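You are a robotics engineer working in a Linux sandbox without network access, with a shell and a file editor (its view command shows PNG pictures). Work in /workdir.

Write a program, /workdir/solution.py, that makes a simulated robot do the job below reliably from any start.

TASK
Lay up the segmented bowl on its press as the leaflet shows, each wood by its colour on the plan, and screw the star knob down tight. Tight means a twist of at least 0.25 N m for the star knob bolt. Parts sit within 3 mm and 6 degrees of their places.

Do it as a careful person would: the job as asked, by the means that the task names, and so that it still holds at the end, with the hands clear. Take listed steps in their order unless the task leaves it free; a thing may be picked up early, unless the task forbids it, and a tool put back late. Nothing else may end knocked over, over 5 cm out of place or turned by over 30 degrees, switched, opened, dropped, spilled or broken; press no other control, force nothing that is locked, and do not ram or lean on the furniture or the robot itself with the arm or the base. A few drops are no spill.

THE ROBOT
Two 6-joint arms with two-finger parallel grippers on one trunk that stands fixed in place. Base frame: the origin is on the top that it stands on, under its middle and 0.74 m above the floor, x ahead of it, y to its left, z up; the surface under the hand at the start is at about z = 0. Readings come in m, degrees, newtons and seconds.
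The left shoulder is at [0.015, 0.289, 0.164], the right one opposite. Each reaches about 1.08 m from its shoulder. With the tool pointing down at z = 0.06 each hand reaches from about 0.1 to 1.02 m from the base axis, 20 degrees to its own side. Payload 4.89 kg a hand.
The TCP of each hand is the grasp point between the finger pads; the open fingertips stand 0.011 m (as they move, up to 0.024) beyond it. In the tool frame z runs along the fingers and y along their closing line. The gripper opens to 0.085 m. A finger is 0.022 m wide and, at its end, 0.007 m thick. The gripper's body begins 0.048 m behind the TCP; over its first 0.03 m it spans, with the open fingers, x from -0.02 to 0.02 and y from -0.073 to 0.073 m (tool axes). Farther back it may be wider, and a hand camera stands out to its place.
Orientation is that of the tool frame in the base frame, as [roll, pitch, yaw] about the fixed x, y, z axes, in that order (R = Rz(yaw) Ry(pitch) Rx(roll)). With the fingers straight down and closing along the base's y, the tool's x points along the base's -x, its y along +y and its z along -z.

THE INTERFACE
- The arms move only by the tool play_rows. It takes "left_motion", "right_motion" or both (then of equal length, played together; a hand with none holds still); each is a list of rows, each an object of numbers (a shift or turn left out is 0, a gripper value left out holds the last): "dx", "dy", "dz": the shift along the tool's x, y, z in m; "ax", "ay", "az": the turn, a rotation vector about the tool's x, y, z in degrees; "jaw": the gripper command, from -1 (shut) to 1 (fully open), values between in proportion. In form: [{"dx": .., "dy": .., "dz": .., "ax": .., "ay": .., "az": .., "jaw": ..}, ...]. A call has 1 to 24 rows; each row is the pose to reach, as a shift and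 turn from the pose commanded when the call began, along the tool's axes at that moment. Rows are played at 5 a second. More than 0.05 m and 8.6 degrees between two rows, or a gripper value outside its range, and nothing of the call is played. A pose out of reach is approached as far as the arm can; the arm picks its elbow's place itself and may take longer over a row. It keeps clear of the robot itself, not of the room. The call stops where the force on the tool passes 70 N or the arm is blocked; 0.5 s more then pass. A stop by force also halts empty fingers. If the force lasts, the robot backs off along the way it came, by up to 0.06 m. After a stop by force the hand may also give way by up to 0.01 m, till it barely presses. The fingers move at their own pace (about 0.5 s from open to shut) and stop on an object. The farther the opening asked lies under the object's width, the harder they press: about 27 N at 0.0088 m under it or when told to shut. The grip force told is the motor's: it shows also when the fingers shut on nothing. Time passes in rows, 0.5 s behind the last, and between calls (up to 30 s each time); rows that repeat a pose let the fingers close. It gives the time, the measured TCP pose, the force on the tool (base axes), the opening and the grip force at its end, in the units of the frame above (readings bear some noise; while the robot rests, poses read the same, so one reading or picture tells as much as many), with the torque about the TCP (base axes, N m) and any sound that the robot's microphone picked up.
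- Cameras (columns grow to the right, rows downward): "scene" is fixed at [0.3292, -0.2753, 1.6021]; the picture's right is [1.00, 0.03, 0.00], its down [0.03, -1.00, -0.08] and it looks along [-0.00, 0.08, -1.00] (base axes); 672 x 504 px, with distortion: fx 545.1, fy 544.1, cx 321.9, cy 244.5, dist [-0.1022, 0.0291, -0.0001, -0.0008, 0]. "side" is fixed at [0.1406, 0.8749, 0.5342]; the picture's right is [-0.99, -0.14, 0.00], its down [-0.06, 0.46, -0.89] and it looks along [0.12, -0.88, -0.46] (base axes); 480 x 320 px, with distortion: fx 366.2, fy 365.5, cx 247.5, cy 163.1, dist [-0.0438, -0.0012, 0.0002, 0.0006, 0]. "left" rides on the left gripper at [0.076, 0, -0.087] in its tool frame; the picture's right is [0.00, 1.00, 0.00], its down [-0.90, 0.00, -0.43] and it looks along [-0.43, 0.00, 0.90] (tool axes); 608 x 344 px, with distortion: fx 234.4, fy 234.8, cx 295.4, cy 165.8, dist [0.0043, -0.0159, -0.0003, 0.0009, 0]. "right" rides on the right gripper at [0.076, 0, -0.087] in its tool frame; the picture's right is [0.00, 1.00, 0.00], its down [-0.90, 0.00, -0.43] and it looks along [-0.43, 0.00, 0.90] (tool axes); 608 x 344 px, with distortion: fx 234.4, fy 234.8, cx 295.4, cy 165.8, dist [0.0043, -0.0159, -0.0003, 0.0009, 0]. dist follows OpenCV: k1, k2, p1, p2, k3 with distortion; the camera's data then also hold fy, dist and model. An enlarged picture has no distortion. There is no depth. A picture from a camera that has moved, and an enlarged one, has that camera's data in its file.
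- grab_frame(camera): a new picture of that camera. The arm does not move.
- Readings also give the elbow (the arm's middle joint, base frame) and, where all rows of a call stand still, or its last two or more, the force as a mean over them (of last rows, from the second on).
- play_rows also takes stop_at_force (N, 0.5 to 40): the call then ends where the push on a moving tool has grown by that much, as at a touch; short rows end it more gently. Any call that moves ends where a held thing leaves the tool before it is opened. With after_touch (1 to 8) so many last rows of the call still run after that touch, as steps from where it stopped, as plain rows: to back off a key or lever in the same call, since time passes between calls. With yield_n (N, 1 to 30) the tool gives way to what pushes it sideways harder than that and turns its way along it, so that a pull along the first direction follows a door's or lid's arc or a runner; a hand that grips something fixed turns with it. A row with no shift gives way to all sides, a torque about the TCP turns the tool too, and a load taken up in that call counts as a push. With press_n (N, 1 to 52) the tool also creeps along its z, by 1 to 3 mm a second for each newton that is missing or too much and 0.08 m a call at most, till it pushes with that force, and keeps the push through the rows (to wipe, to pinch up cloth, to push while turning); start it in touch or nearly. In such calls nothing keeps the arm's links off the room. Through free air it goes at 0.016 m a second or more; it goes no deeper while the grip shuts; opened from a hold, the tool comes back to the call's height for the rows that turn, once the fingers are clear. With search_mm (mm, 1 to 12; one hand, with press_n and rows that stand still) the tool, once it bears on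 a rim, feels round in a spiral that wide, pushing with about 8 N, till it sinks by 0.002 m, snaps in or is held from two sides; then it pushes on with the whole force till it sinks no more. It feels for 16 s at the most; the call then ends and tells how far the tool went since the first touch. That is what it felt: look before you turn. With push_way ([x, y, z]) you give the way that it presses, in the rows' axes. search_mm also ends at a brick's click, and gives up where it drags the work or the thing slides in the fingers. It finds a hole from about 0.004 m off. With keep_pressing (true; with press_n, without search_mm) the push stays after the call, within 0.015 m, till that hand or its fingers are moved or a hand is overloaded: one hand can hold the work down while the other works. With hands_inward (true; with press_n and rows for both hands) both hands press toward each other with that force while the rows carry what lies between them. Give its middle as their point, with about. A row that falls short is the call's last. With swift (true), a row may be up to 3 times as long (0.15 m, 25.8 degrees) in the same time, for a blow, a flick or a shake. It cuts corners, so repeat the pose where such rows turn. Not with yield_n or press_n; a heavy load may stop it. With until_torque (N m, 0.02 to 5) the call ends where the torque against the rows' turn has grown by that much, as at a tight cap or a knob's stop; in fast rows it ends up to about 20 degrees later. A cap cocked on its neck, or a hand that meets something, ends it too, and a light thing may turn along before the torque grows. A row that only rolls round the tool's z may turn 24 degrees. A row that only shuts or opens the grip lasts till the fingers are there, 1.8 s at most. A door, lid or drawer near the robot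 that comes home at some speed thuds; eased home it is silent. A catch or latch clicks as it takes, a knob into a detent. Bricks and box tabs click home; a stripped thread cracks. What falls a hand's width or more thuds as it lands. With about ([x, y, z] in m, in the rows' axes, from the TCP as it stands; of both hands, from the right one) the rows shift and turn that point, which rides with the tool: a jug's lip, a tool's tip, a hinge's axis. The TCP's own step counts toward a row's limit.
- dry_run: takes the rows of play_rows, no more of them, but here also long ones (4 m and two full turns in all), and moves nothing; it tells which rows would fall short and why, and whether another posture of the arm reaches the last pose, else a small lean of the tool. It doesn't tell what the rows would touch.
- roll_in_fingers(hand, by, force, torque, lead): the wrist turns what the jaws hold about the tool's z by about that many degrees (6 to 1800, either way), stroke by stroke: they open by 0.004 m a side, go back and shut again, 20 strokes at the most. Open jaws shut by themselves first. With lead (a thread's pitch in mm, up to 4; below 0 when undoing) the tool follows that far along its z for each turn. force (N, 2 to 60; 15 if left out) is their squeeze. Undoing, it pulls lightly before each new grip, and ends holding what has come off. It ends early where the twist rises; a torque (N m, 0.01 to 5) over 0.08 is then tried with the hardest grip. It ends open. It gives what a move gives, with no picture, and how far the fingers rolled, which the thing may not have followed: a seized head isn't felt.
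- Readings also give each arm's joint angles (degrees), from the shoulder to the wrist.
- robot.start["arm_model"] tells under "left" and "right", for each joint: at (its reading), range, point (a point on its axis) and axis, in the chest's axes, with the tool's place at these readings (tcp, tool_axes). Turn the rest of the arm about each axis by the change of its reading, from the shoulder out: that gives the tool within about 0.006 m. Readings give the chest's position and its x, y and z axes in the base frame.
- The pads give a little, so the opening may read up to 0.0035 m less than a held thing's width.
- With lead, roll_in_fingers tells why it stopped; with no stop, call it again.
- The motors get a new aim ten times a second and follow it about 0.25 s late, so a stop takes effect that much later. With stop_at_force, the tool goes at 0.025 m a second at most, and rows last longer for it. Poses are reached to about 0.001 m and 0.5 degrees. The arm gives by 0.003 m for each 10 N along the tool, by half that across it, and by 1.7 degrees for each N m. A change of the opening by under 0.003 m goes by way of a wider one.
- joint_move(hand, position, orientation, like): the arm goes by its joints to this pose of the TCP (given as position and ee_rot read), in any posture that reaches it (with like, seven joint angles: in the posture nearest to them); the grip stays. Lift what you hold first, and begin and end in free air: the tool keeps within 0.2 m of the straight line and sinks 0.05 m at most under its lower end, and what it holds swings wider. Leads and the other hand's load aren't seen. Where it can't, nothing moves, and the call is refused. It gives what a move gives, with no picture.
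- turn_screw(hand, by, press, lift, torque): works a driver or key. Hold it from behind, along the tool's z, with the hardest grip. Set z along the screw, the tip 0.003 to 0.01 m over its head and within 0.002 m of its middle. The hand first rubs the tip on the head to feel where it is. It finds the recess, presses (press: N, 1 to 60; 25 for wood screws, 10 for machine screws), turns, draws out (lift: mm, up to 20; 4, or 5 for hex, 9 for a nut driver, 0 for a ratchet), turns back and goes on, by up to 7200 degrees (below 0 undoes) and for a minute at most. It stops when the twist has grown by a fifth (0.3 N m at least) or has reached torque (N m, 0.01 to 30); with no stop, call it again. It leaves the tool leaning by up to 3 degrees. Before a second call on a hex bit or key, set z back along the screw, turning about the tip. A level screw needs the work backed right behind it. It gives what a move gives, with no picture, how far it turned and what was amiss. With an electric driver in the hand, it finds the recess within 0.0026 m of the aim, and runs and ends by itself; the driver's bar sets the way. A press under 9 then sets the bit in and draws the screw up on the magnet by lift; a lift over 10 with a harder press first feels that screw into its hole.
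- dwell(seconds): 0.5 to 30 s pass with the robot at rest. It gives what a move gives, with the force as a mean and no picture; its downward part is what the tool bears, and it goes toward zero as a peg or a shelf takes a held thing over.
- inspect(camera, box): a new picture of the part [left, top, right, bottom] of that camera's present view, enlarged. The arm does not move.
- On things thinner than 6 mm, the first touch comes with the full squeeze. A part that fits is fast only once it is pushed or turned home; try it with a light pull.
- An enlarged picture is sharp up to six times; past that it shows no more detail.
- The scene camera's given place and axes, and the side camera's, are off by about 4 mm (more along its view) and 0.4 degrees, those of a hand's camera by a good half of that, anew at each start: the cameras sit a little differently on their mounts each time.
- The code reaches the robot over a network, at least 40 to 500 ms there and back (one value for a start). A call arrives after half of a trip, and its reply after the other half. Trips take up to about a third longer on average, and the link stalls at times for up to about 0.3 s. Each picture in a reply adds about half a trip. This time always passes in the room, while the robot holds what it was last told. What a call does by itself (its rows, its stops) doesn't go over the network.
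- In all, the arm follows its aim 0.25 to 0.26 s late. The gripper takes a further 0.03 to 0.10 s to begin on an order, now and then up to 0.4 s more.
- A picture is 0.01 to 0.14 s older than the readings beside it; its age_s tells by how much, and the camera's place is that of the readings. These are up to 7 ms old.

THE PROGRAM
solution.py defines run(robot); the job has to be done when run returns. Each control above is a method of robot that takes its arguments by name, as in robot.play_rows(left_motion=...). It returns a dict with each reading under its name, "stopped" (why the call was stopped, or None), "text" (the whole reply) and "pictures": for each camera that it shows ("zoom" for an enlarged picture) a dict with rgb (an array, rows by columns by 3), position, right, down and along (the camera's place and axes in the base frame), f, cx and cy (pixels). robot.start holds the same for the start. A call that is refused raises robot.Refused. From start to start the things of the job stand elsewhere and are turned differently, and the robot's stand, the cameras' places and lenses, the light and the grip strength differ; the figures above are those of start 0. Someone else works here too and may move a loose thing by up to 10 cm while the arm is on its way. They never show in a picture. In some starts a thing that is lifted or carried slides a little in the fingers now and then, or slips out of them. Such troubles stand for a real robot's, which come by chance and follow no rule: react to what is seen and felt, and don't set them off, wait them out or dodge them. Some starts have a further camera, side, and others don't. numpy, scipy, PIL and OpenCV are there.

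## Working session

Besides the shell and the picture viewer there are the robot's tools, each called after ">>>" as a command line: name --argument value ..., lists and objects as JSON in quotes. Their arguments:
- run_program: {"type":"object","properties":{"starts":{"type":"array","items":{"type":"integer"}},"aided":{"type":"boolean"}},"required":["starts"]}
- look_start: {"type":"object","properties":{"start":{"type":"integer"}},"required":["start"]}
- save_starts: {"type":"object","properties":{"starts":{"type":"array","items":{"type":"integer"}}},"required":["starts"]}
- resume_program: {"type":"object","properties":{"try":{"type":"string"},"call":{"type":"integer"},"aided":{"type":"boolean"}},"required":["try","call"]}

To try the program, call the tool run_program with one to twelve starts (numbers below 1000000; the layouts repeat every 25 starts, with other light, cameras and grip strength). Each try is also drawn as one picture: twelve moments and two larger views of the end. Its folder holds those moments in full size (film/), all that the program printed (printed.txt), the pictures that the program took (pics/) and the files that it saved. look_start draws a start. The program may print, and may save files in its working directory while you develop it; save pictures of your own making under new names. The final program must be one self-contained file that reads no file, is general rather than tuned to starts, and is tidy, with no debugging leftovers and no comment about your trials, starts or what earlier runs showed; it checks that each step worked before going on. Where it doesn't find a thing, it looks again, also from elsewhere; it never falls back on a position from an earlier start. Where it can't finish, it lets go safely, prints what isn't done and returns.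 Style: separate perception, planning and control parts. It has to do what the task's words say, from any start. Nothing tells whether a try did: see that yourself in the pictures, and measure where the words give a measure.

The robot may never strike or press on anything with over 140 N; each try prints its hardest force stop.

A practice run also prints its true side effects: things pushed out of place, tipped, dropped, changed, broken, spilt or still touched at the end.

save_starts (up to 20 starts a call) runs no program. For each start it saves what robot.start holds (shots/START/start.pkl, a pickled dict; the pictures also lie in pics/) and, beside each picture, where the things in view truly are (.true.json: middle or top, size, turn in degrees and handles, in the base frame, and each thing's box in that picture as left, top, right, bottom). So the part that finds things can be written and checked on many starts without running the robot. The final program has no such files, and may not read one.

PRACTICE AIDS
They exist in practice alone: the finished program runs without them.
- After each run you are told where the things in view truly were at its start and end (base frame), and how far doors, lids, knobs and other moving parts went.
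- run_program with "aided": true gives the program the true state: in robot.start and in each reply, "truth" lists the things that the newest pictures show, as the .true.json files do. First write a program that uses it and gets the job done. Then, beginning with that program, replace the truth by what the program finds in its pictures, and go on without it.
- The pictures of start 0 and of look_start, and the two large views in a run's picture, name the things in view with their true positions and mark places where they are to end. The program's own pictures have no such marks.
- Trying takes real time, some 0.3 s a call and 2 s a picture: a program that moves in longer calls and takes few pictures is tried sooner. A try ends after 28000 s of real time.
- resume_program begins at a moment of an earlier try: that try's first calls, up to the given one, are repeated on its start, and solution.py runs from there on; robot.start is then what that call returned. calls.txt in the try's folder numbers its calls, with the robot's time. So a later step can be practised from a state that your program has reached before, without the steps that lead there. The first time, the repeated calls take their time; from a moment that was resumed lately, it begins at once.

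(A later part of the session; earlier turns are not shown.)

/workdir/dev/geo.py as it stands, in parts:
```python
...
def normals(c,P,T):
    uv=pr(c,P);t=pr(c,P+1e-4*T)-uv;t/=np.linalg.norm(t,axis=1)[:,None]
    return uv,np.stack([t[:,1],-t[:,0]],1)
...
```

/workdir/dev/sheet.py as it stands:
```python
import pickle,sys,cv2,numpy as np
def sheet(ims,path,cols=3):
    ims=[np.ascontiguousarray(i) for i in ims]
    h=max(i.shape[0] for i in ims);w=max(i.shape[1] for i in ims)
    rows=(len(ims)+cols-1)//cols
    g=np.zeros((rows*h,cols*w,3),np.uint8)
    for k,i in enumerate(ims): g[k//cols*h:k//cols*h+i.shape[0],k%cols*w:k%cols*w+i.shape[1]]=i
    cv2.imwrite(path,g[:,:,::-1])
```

```bash
cd /workdir/dev; python -c "
from geo import *
D=pickle.load(open('../runs/006_start1/data.pkl','rb'))
sheet([d['pic']['rgb'] for d in D],'a.png',3)
D=pickle.load(open('../runs/005_start1/data.pkl','rb'))
idx=[0,1,20,25,26,35,36,40,41,65,71,77,83,84,42]
sheet([D[i]['pic']['rgb'] for i in idx],'b.png',3)
"; cat ../runs/006_start1/solution.py | tail -50; ls ../runs/003_start1/pics ../runs/004_start1/pics
```

```text
def campic(arm):
    return dict(position=arm.p+arm.R@CAMP,right=arm.R@CAMR[0],down=arm.R@CAMR[1],along=arm.R@CAMR[2],f=234.4,cx=295.4,cy=165.8)
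DATA=[]
def snap(arm,P,rad,tag):
    pic=campic(arm);u,v=proj(pic,P);d=(np.array(P)-pic['position'])@pic['along'];h=234.4*rad/d
    box=[max(0,int(u-h)),max(0,int(v-h)),min(608,int(u+h)),min(344,int(v+h))]
    r=arm.robot.inspect(camera=arm.name,box=box)
    DATA.append(dict(tag=tag,hand=arm.name,pic=r['pictures']['zoom'],box=box,cmd=(arm.p.copy(),arm.R.copy()),last={k:v for k,v in arm.last.items() if k!='pictures'}))
def view(arm,P,h,yaw,pitch=0,xoff=0.04):
    R=down(yaw,pitch)
    return arm.go(np.array(P)-R@np.array([xoff,0,h]),R,hold=2)
def save(): pickle.dump(DATA,open('data.pkl','wb'))
np.set_printoptions(suppress=True,precision=2,linewidth=170)
def err(A,p,R):
    r=A.last;return np.r_[(np.array(r[A.name+'_position'])-p)*1000,Rot.from_matrix(Rrpy(r[A.name+'_ee_rot'])@R.T).as_rotvec(degrees=True)]
def jaw(g): return g/0.085*2-1
def servo(A,p,R,n=4):
    for i in range(n):
        e=err(A,p,R);print(' servo',e,A.last[A.name+'_wrist_force'])
        A.go(A.p-e[:3]/1000,Rot.from_rotvec(-e[3:],degrees=True).as_matrix()@A.R,hold=1)
    print(' servo',err(A,p,R))
def run(robot):
    L=Arm(robot,'left');R=Arm(robot,'right')
    R.go([0.45,-0.42,0.3],down(0,0))
    p=np.array([0.3,0.0,0.15]);Q=down(0)
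    L.go(p,Q,hold=0);print(err(L,p,Q))
    for i in range(4):
        L.last=robot.dwell(seconds=0.5);print('dwell',err(L,p,Q))
    for ax in range(3):
        for k in (1,2,3,4,5,4,3,2,1,0):
            d=np.zeros(3);d[ax]=k*0.0003;L.go(p+d,Q,hold=0);print(ax,k*.3,err(L,p,Q))
    servo(L,p,Q)
    # fingertips
    for g in (0.085,0.06,0.045,0.028,0.0):
        L.go([0.22,0.03,0.04],down(0),jaw=jaw(g),hold=3)
        r=L.go([0.22,0.03,0.0],down(0),step=0.002,stop_at_force=3);print(g,r['left_position'],r['left_wrist_force'],r['left_finger_gap'],r['stopped'])
    print(r['text'])
    L.go([0.22,0.03,0.1],down(0),jaw=jaw(0.045))
    S=np.array([0.31154,0.14273,0.0]);Q=down(64.16)
    L.go(S+[0,0,0.1],Q);snap(L,S+[0,0,.02],.04,'pre');L.go(S+[0,0,0.029],Q);servo(L,S+[0,0,0.029],Q,2)
    r=L.go(L.p,jaw=-1,hold=2);print(r['text']);snap(L,S+[0,0,.02],.04,'held');e0=err(L,S+[0,0,0.029],Q);print(e0)
    r=L.go(S+[0,0,0.1],Q);print(r['text']);snap(L,L.p+[0,0,-.009],.04,'held');robot.grab_frame(camera='left')
    T=np.array([0.3802,-0.04867+0.058,0.03+0.029]);Q=down(0.23)
    L.go(T+[0,0,0.04],Q);L.go(T+[0,0,0.012],Q);servo(L,T+[0,0,0.012],Q);snap(L,L.p+[0,0,-.009],.04,'held');robot.grab_frame(camera='left')
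    for k in range(7):
        r=L.go(L.p+[0,0,-0.002],hold=1);print(err(L,T,Q),r['left_wrist_force'],r['left_torque'])
    snap(L,L.p+[0,0,-.009],.04,'held')
    r=L.go(L.p,jaw=jaw(0.04),hold=2);print(r['text'])
    L.go(T+[0,0,0.06],Q);snap(L,T+[0,0,-.009],.04,'put')
    save()
../runs/003_start1/pics:
000_left.json
000_left.png
000_right.json
000_right.png
000_scene.json
000_scene.png
000_side.json
000_side.png
003_right.json
003_right.png
004_zoom.json
004_zoom.png
005_zoom.json
005_zoom.png
006_zoom.json
006_zoom.png
008_zoom.json
008_zoom.png
009_zoom.json
009_zoom.png
010_zoom.json
010_zoom.png
011_zoom.json
011_zoom.png
012_zoom.json
012_zoom.png
013_zoom.json
013_zoom.png
014_zoom.json
014_zoom.png
015_zoom.json
015_zoom.png

../runs/004_start1/pics:
000_left.json
000_left.png
000_right.json
000_right.png
000_scene.json
000_scene.png
000_side.json
000_side.png
003_right.json
003_right.png
004_zoom.json
004_zoom.png
006_zoom.json
006_zoom.png
007_zoom.json
007_zoom.png
008_zoom.json
008_zoom.png
009_zoom.json
009_zoom.png
010_zoom.json
010_zoom.png
011_zoom.json
011_zoom.png
012_zoom.json
012_zoom.png
013_zoom.json
013_zoom.png
014_zoom.json
014_zoom.png
015_zoom.json
015_zoom.png
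016_zoom.json
016_zoom.png
020_right.json
020_right.png
022_right.json
022_right.png
```

View /workdir/dev/a.png

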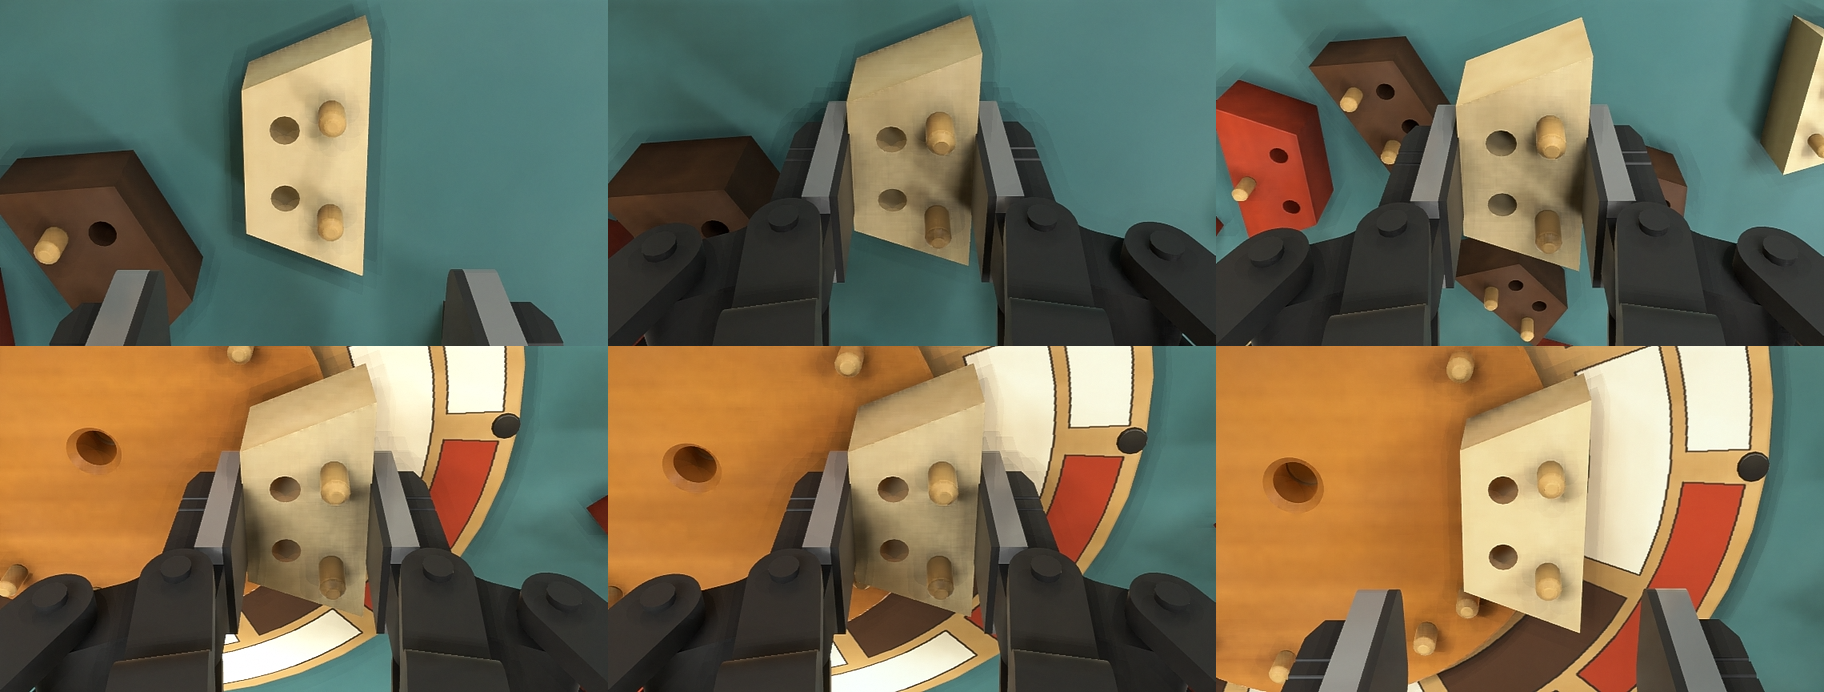

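View /workdir/dev/b.png

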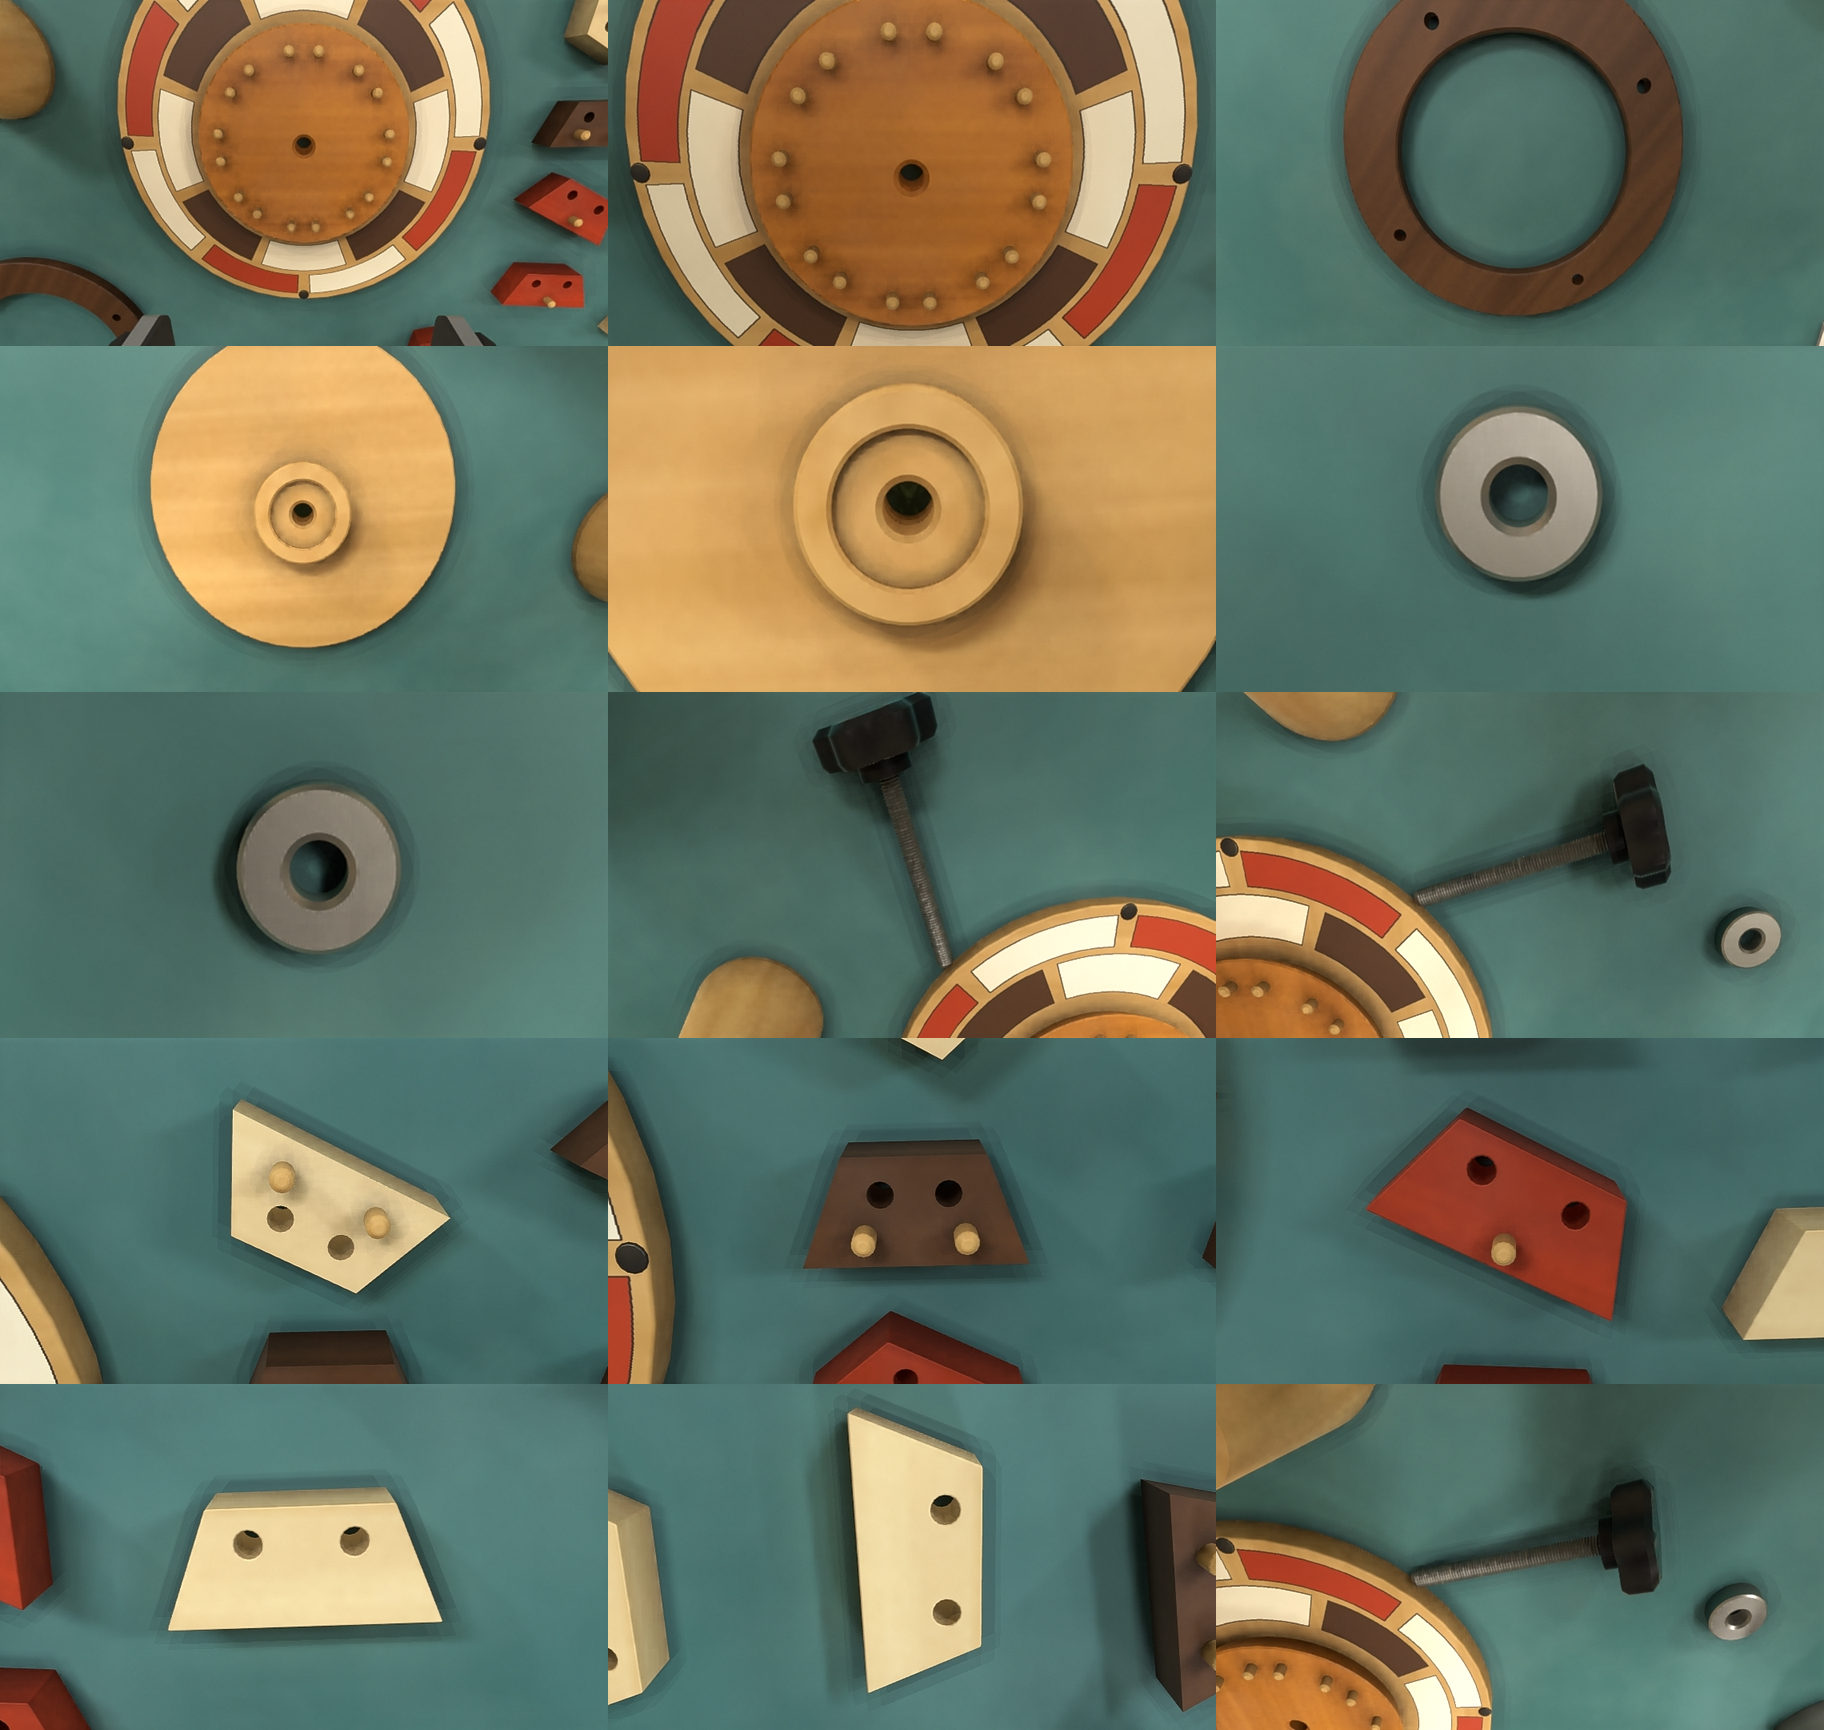

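```bash
cd /workdir/dev; python -c "
from geo import *
import glob
fs=sorted(glob.glob('../runs/004_start1/pics/*zoom.png'))
sheet([cv2.imread(f)[:,:,::-1] for f in fs[:9]],'c.png',3)
"; python lay.py > /dev/null
```

```text
(no output)
```

View /workdir/dev/c.png

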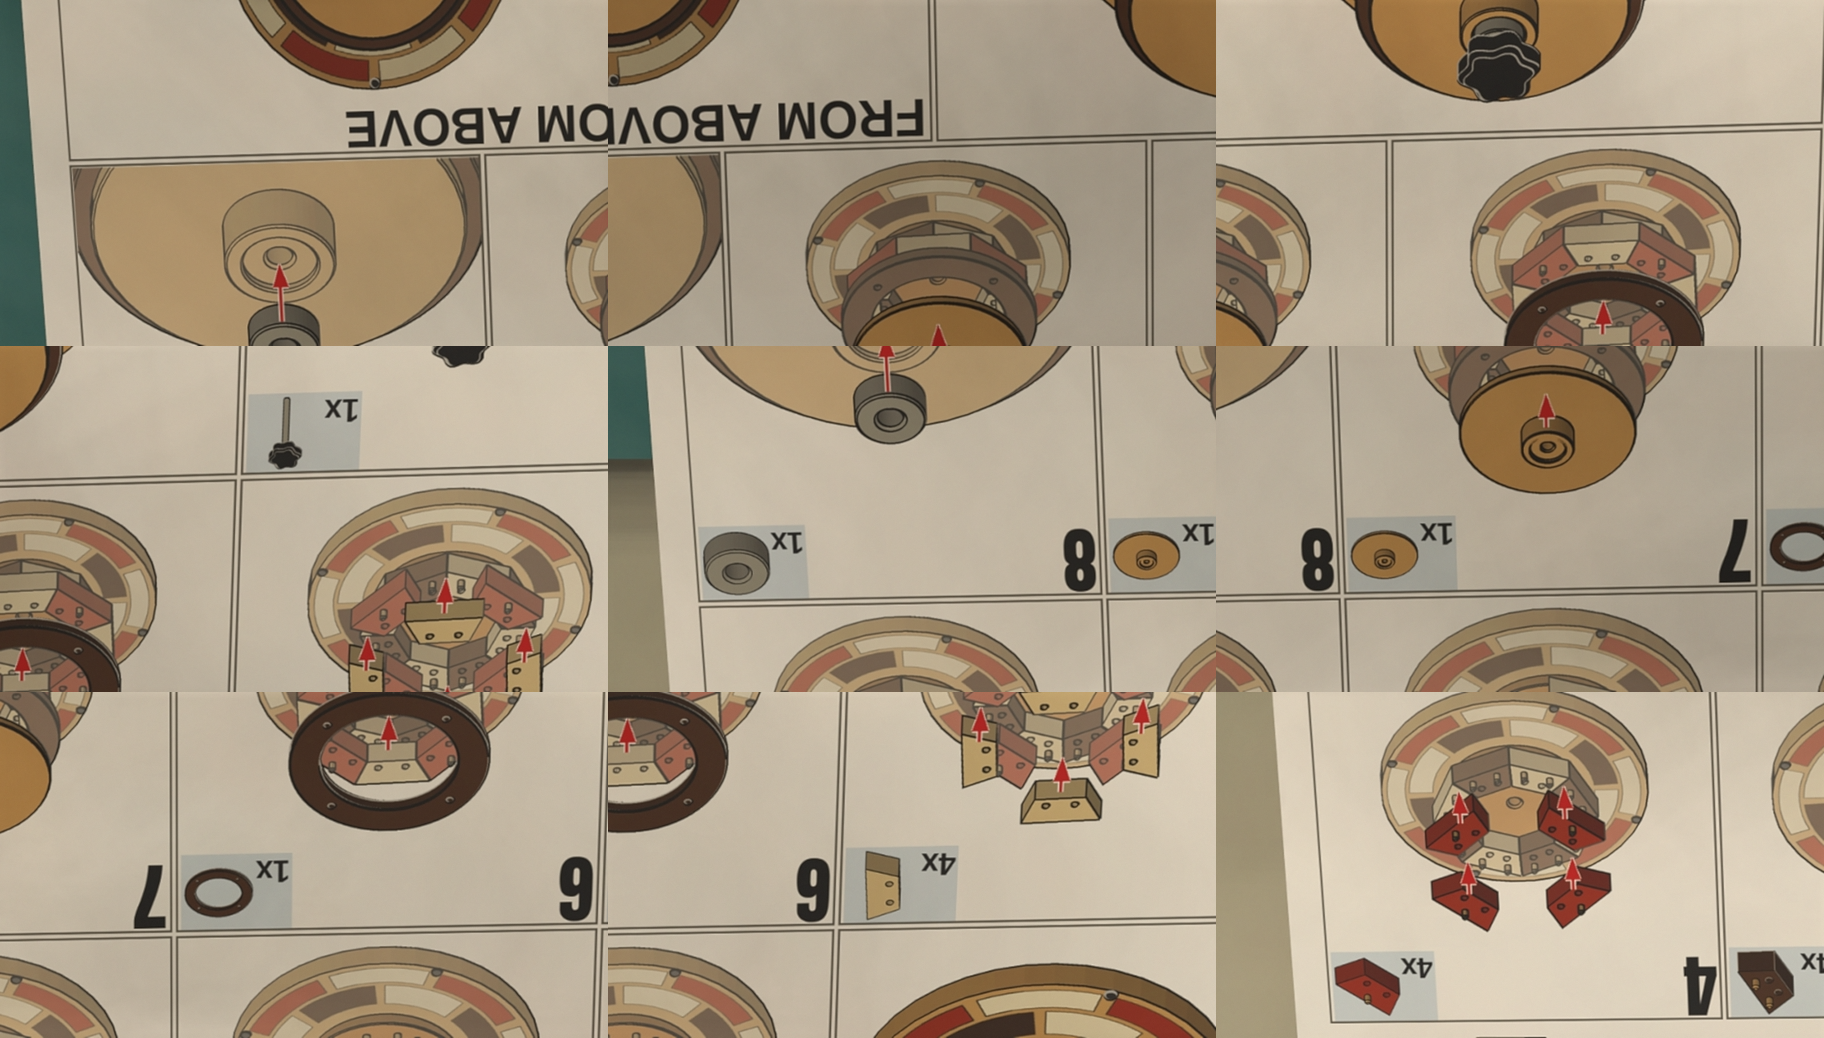

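View /workdir/dev/a.png

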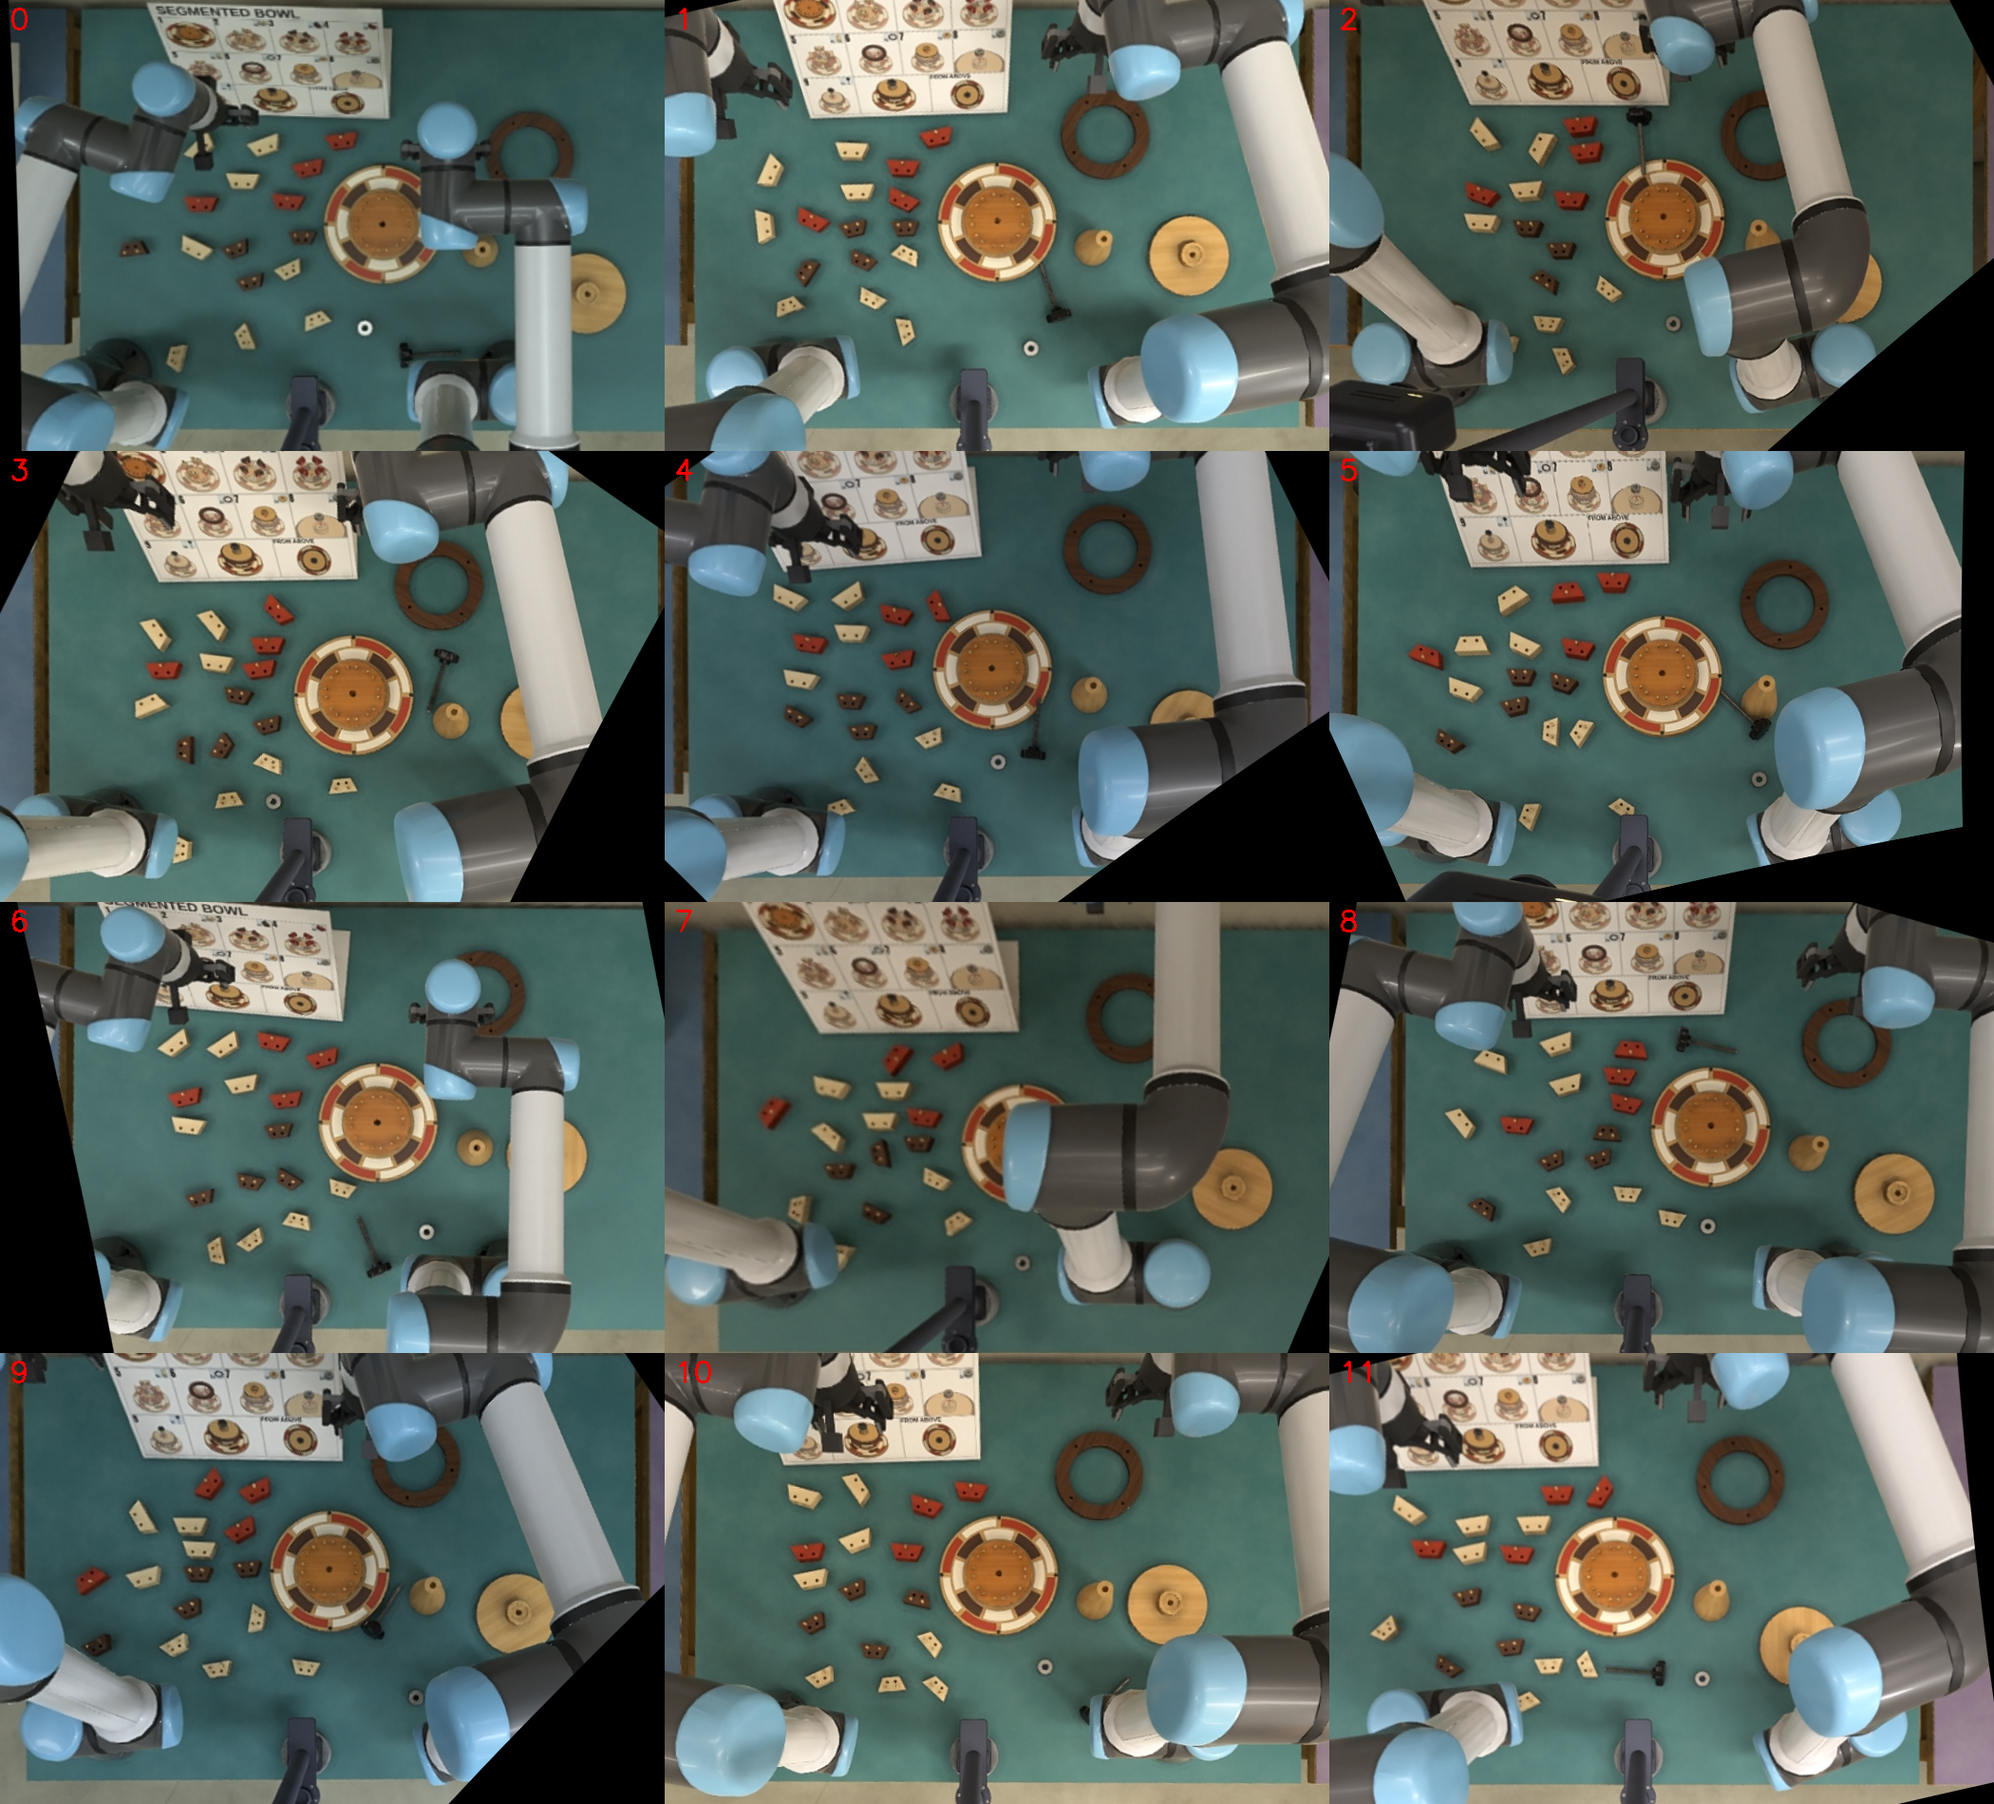

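```bash
mkdir -p /workdir/src; cd /workdir/src; cat > 00_geometry.py <<'EOF'
"""Lay up the segmented bowl on its press and screw the star knob down tight.

The order is the leaflet's: short cream, short brown, long red and long cream segments, each
at a field of its colour on the plan, then rim ring, pressure plate, washer and bolt.

The file has six parts: geometry, models, perception, planning, control and the job.
Lengths are in millimetres, angles in degrees and poses are 4 x 4 matrices; only the class
Link speaks to the robot, in the robot's units.
"""

import itertools
import math
from dataclasses import dataclass, field

import cv2
import numpy as np
from scipy.optimize import least_squares, minimize
from scipy.spatial.transform import Rotation


class Trouble(Exception):
    """A step did not work; the caller looks again and retries, or gives up."""


# ======================================================================================
# Geometry
# ======================================================================================

UP = np.array([0.0, 0.0, 1.0])


def unit(vectors):
    vectors = np.asarray(vectors, float)
    return vectors / np.maximum(np.linalg.norm(vectors, axis=-1, keepdims=True), 1e-12)


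def length(vectors):
    return np.linalg.norm(vectors, axis=-1)


def heading(degrees):
    """Level unit vectors that point the given ways."""
    angle = np.radians(degrees)
    return np.stack([np.cos(angle), np.sin(angle), np.zeros_like(angle)], -1)


def bearing(vector):
    return math.degrees(math.atan2(vector[1], vector[0]))


def frame(position, rotation=np.eye(3)):
    pose = np.eye(4)
    pose[:3, :3], pose[:3, 3] = rotation, position
    return pose


def shift(x=0.0, y=0.0, z=0.0):
    return frame((x, y, z))


def turn(axis, degrees):
    cos, sin = math.cos(math.radians(degrees)), math.sin(math.radians(degrees))
    i, j = {"x": (1, 2), "y": (2, 0), "z": (0, 1)}[axis]
    pose = np.eye(4)
    pose[i, i], pose[i, j], pose[j, i], pose[j, j] = cos, -sin, sin, cos
    return pose


def flat(x, y, z=0.0, yaw=0.0):
    return shift(x, y, z) @ turn("z", yaw)


def inverse(pose):
    return frame(-pose[:3, :3].T @ pose[:3, 3], pose[:3, :3].T)


def carry(pose, points):
    return np.asarray(points, float) @ pose[:3, :3].T + pose[:3, 3]


def to_twist(pose):
    """A pose as six numbers: its shift and its rotation vector."""
    return np.r_[pose[:3, 3], np.degrees(Rotation.from_matrix(pose[:3, :3]).as_rotvec())]


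def from_twist(twist):
    return frame(twist[:3], cv2.Rodrigues(np.radians(np.asarray(twist[3:], float)))[0])


def apart(first, second):
    """How far two poses lie apart, and by what angle."""
    cos = (np.sum(first[:3, :3] * second[:3, :3]) - 1) / 2
    return length(first[:3, 3] - second[:3, 3]), math.degrees(math.acos(np.clip(cos, -1, 1)))


def lean(pose):
    """The angle between a pose's z axis and the vertical."""
    return math.degrees(math.acos(np.clip(pose[2, 2], -1, 1)))


def straight(start, end, step, swing):
    """Poses along the straight way from start (left out) to end."""
    twist = to_twist(inverse(start) @ end)
    count = max(1, math.ceil(length(twist[:3]) / step), math.ceil(length(twist[3:]) / swing))
    return [start @ from_twist(twist * k / count) for k in range(1, count + 1)]


def spaced(start, end, count):
    return np.linspace(np.asarray(start, float), np.asarray(end, float), count)


DOWN = turn("y", 180)


class Solid:
    """A convex prism, a cylinder or a tube that stands along the z axis of its pose."""

    def __init__(self, bottom, top, radius=0.0, bore=0.0, outline=None, pose=np.eye(4)):
        self.bottom, self.top, self.radius, self.bore = bottom, top, radius, bore
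        self.pose, self.back = pose, inverse(pose)
        self.outline = None if outline is None else np.asarray(outline, float)
        rim = radius * heading(np.arange(0, 360, 15))[:, :2] if outline is None else self.outline
        sides = np.roll(rim, -1, 0) - rim
        self.normals = unit(np.c_[sides[:, 1], -sides[:, 0]])
        self.offsets = np.sum(self.normals * rim, 1)
        self.corners = carry(pose, [(x, y, z) for z in (bottom, top) for x, y in rim])

    def distance(self, points):
        """The signed distance from its surface."""
        local = carry(self.back, points)
        if self.outline is None:
            radial = np.hypot(local[..., 0], local[..., 1])
            across = radial - self.radius
            if self.bore:
                across = np.maximum(across, self.bore - radial)
        else:
            across = np.max(local[..., :2] @ self.normals.T - self.offsets, -1)
        along = np.maximum(self.bottom - local[..., 2], local[..., 2] - self.top)
        outside = np.hypot(np.maximum(across, 0), np.maximum(along, 0))
        return outside + np.minimum(np.maximum(across, along), 0)


def box(x_range, y_range, z_range, pose=np.eye(4)):
    (x0, x1), (y0, y1) = x_range, y_range
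    return Solid(*z_range, outline=[(x0, y0), (x1, y0), (x1, y1), (x0, y1)], pose=pose)
EOF
cat > 30_kinematics.py <<'EOF'


# ======================================================================================
# Planning
# ======================================================================================

JOINT_LOW = np.array([-166.0, -60.0, 12.0, -60.0, 25.0, -171.0])
JOINT_HIGH = np.array([166.0, 100.0, 160.0, 265.0, 155.0, 171.0])
UPPER_ARM, FOREARM, WRIST_OFFSET, WRIST_DROP, TOOL_LENGTH = 425.0, 392.0, 134.0, 100.0, 242.0
SHOULDER_OFFSET = 138.0
MIRROR = np.diag([1.0, -1.0, 1.0, 1.0])


class Chain:
    """The kinematics of one arm; the left one is the right one's mirror image."""

    def __init__(self, shoulder):
        self.mirror = MIRROR if shoulder[1] > 0 else np.eye(4)
        self.shoulder = np.asarray(shoulder, float)
        self.origin = carry(self.mirror, shoulder)

    def _links(self, joints):
        pan, lift, bend, nod, yaw, roll = np.radians(np.atleast_2d(joints)).T[..., None]
        ahead = np.c_[np.cos(pan), np.sin(pan), 0 * pan]
        side = np.c_[-np.sin(pan), np.cos(pan), 0 * pan]

        def pitched(angle):
            return np.sin(angle) * ahead + np.cos(angle) * UP

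        normal, drop = pitched(lift + bend - nod), pitched(lift + bend - nod + np.pi / 2)
        along = np.cos(yaw) * side - np.sin(yaw) * normal
        elbow = self.origin + UPPER_ARM * pitched(lift)
        wrist = elbow + FOREARM * pitched(lift + bend)
        hinge = wrist + WRIST_OFFSET * side + WRIST_DROP * drop
        x_axis = -drop * np.cos(roll) - np.cross(along, drop) * np.sin(roll)
        tool = np.tile(np.eye(4), (len(pan), 1, 1))
        tool[:, :3] = np.stack([x_axis, np.cross(along, x_axis), along, hinge + TOOL_LENGTH * along], -1)
        return side, drop, along, elbow, wrist, hinge, self.mirror @ tool @ self.mirror

    def tools(self, joints):
        return self._links(joints)[-1]

    def joints(self, tools):
        """The joint angles for tool poses, elbow up; rows of NaN where out of reach."""
        tools = self.mirror @ np.reshape(tools, (-1, 4, 4)) @ self.mirror
        x_axis, along = tools[:, :3, 0], tools[:, :3, 2]
        hinge = tools[:, :3, 3] - TOOL_LENGTH * along - self.origin
        with np.errstate(invalid="ignore", divide="ignore"):
            pan = np.arctan2(hinge[:, 1], hinge[:, 0]) - np.arcsin(WRIST_OFFSET / length(hinge[:, :2]))
            ahead = heading(np.degrees(pan))
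            side = np.cross(UP, ahead)
            yaw = np.arccos(np.sum(along * side, 1))
            normal = (np.cos(yaw)[:, None] * side - along) / np.sin(yaw)[:, None]
            drop = np.cross(side, normal)
            wrist = hinge - WRIST_DROP * drop
            out, up = np.sum(wrist * ahead, 1), wrist[:, 2]
            bend = np.arccos((out**2 + up**2 - UPPER_ARM**2 - FOREARM**2) / (2 * UPPER_ARM * FOREARM))
            lift = np.arctan2(out, up) - np.arctan2(FOREARM * np.sin(bend), UPPER_ARM + FOREARM * np.cos(bend))
            nod = lift + bend - np.arctan2(np.sum(normal * ahead, 1), normal[:, 2])
            roll = np.arctan2(-np.sum(x_axis * np.cross(along, drop), 1), -np.sum(x_axis * drop, 1))
            joints = np.degrees(np.c_[pan, lift, bend, nod, yaw, roll])
            joints = JOINT_LOW + (joints - JOINT_LOW) % 360
            joints[~np.all(joints <= JOINT_HIGH, 1)] = np.nan
        return joints

    def limbs(self, joints):
        """Each limb as (centres, radius) of a row of balls, for every row of joint angles."""
        side, drop, along, elbow, wrist, hinge, _ = self._links(joints)
        origin = np.broadcast_to(self.origin, side.shape)
        out = SHOULDER_OFFSET * side
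        capsules = {
            "shoulder": (origin, origin + out + 15 * side, 66, 4),
            "upper arm": (origin + out, elbow + out, 58, 9),
            "elbow": (elbow + out + 15 * side, elbow, 64, 4),
            "forearm": (elbow + 7 * side, wrist + 7 * side, 47, 10),
            "wrist 1": (wrist - 12 * side, wrist + WRIST_OFFSET * side, 45, 5),
            "wrist 2": (hinge - (WRIST_DROP + 12) * drop, hinge, 44, 4),
            "wrist 3": (hinge - 20 * along, hinge + 80 * along, 43, 4),
        }
        return {name: (carry(self.mirror, spaced(start, end, count).swapaxes(0, 1)), radius)
                for name, (start, end, radius, count) in capsules.items()}
EOF
cd ../dev; python -c "
import pickle,numpy as np
D=pickle.load(open('../runs/008_start1/data.pkl','rb'))
print(len(D),D[0]); 
from collections import Counter
import re
print(Counter(re.sub(r'[-0-9.]+','#',d[4]) for d in D).most_common())
"; tail -40 ../runs/008_start1/solution.py
```

```text
347 ('right', array([0.03568926, 0.28212691, 0.029     ]), array([[-0.17364818, -0.98480775,  0.        ],
       [-0.98480775,  0.17364818,  0.        ],
       [ 0.        ,  0.        , -1.        ]]), 0.0455, 'every row is in reach')
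[('every row is in reach', 134), ("right hand would fall short: row # (row #: the arm would meet the robot's body; short by # m and # degrees; no clear posture reaches the last pose from here; it does with the tool turned by [#, #, #] degrees about the base axes)", 90), ('right hand would fall short: row # (row #: the arm would meet the other arm; short by # m and # degrees; no clear posture reaches the last pose from here; it does with the tool turned by [#, #, #] degrees about the base axes)', 66), ("right hand would fall short: row # (row #: the arm would meet the robot's body; short by # m and # degrees; no clear posture reaches the last pose from here)", 10), ('right hand would fall short: row # (row #: the arm would meet the other arm; short by # m and # degrees; no clear posture reaches the last pose from here)', 9), ('right hand would fall short: row # (row #: the arm would meet the other arm; short by # m and # degrees; another posture of the arm reaches the last pose)', 8), ("right hand would fall short: row # (row #: the arm would meet the robot's body; short by # m and # degrees; another posture of the arm reaches the last pose)", 6), ("right hand would fall short: row #, # (row #: the arm would meet the robot's body; short by # m and # degrees; no clear posture reaches the last pose from here; it does with the tool turned by [#, #, #] degrees about the base axes)", 6), ('right hand would fall short: row #, # (row #: the arm would meet the other arm; short by # m and # degrees; no clear posture reaches the last pose from here; it does with the tool turned by [#, #, #] degrees about the base axes)', 5), ('right hand would fall short: row #, #, # (row #: joint # at its end (# is at the shoulder); short by # m and # degrees; another posture of the arm reaches the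 last pose)', 5), ('right hand would fall short: row #, # (row #: joint # at its end (# is at the shoulder); short by # m and # degrees; no clear posture reaches the last pose from here; it does with the tool turned by [#, #, #] degrees about the base axes)', 4), ('right hand would fall short: row #, # (row #: the arm would meet the other arm; short by # m and # degrees; no clear posture reaches the last pose from here)', 2), ("right hand would fall short: row #, # (row #: the arm would meet the robot's body; short by # m and # degrees; another posture of the arm reaches the last pose)", 2)]
def run(robot):
    L=Arm(robot,'left');R=Arm(robot,'right')
    jgo(L,[-10,-15,95,80,90,0]);jgo(L,[-160,15,85,100,90,0])
    for gap in (0.045,0.085):
        R.go([0.25,0.1,0.25],down(45),jaw=gap/0.0425-1,hold=3)
        for b in ((-100,-70,-35,-5) if gap<0.05 else (-70,)):
            s=''
            for rel in (0,30,60,90,120,150,180,-30,-60,-90,-120,-150):
                yaw=b+180+rel
                if yaw>200: yaw-=360
                if yaw<-100: s+=' --- ';continue
                lo,hi=0.10,0.18
                for k in range(4):
                    m=(lo+hi)/2;p=[.06+m*np.cos(np.radians(b)),.42+m*np.sin(np.radians(b)),0.029]
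                    if ok(R,p,down(yaw),[0.25,0.1,0.25]): hi=m
                    else: lo=m
                s+=' %d:%.0f'%(rel,hi*1000)
            print(gap,b,s)
    R.go([0.35,-0.2,0.25],down(0),jaw=0.06,hold=3)
    for b in (-20,40,85):
        s=''
        for rel in (0,60,120,-60,-120):
            lo,hi=0.18,0.34
            for k in range(5):
                m=(lo+hi)/2;p=[.06+m*np.cos(np.radians(b)),-.42+m*np.sin(np.radians(b)),0.029]
                if ok(R,p,down(b+rel),[.06+.35*np.cos(np.radians(b)),-.42+.35*np.sin(np.radians(b)),0.25]): hi=m
                else: lo=m
            s+=' %d:%.0f'%(rel,hi*1000)
        print('own',b,s)
    for b in (0,50,90):
        s=''
        for rel in (0,45,90,135,180):
            lo,hi=0.05,0.17
            for k in range(4):
                m=(lo+hi)/2;p=[m*np.cos(np.radians(b)),m*np.sin(np.radians(b)),0.029]
                if ok(R,p,down(rel),[0.25,0.1,0.25]): hi=m
                else: lo=m
            s+=' %d:%.0f'%(rel,hi*1000)
        print('post',b,s)
    save()
```

```bash
cd /workdir/dev; python -c "
from geo import *
D=pickle.load(open('../runs/005_start1/data.pkl','rb'))
b=[d['pic']['rgb'] for d in D if d['tag']=='bolt']
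g=lambda im:(255*(im/255.)**0.55).astype(np.uint8)
sheet([cv2.resize(g(i),None,fx=1.6,fy=1.6,interpolation=cv2.INTER_CUBIC) for i in b],'a.png',2)
"; ls ../runs/003_start1/pics/*zoom.png | wc -l; python -c "
from geo import *
import glob
fs=sorted(glob.glob('../runs/003_start1/pics/*zoom.png'))+sorted(glob.glob('../runs/004_start1/pics/*zoom.png'))[9:]
sheet([cv2.imread(f)[:,:,::-1] for f in fs],'c.png',3)
"
```

```text
11
```

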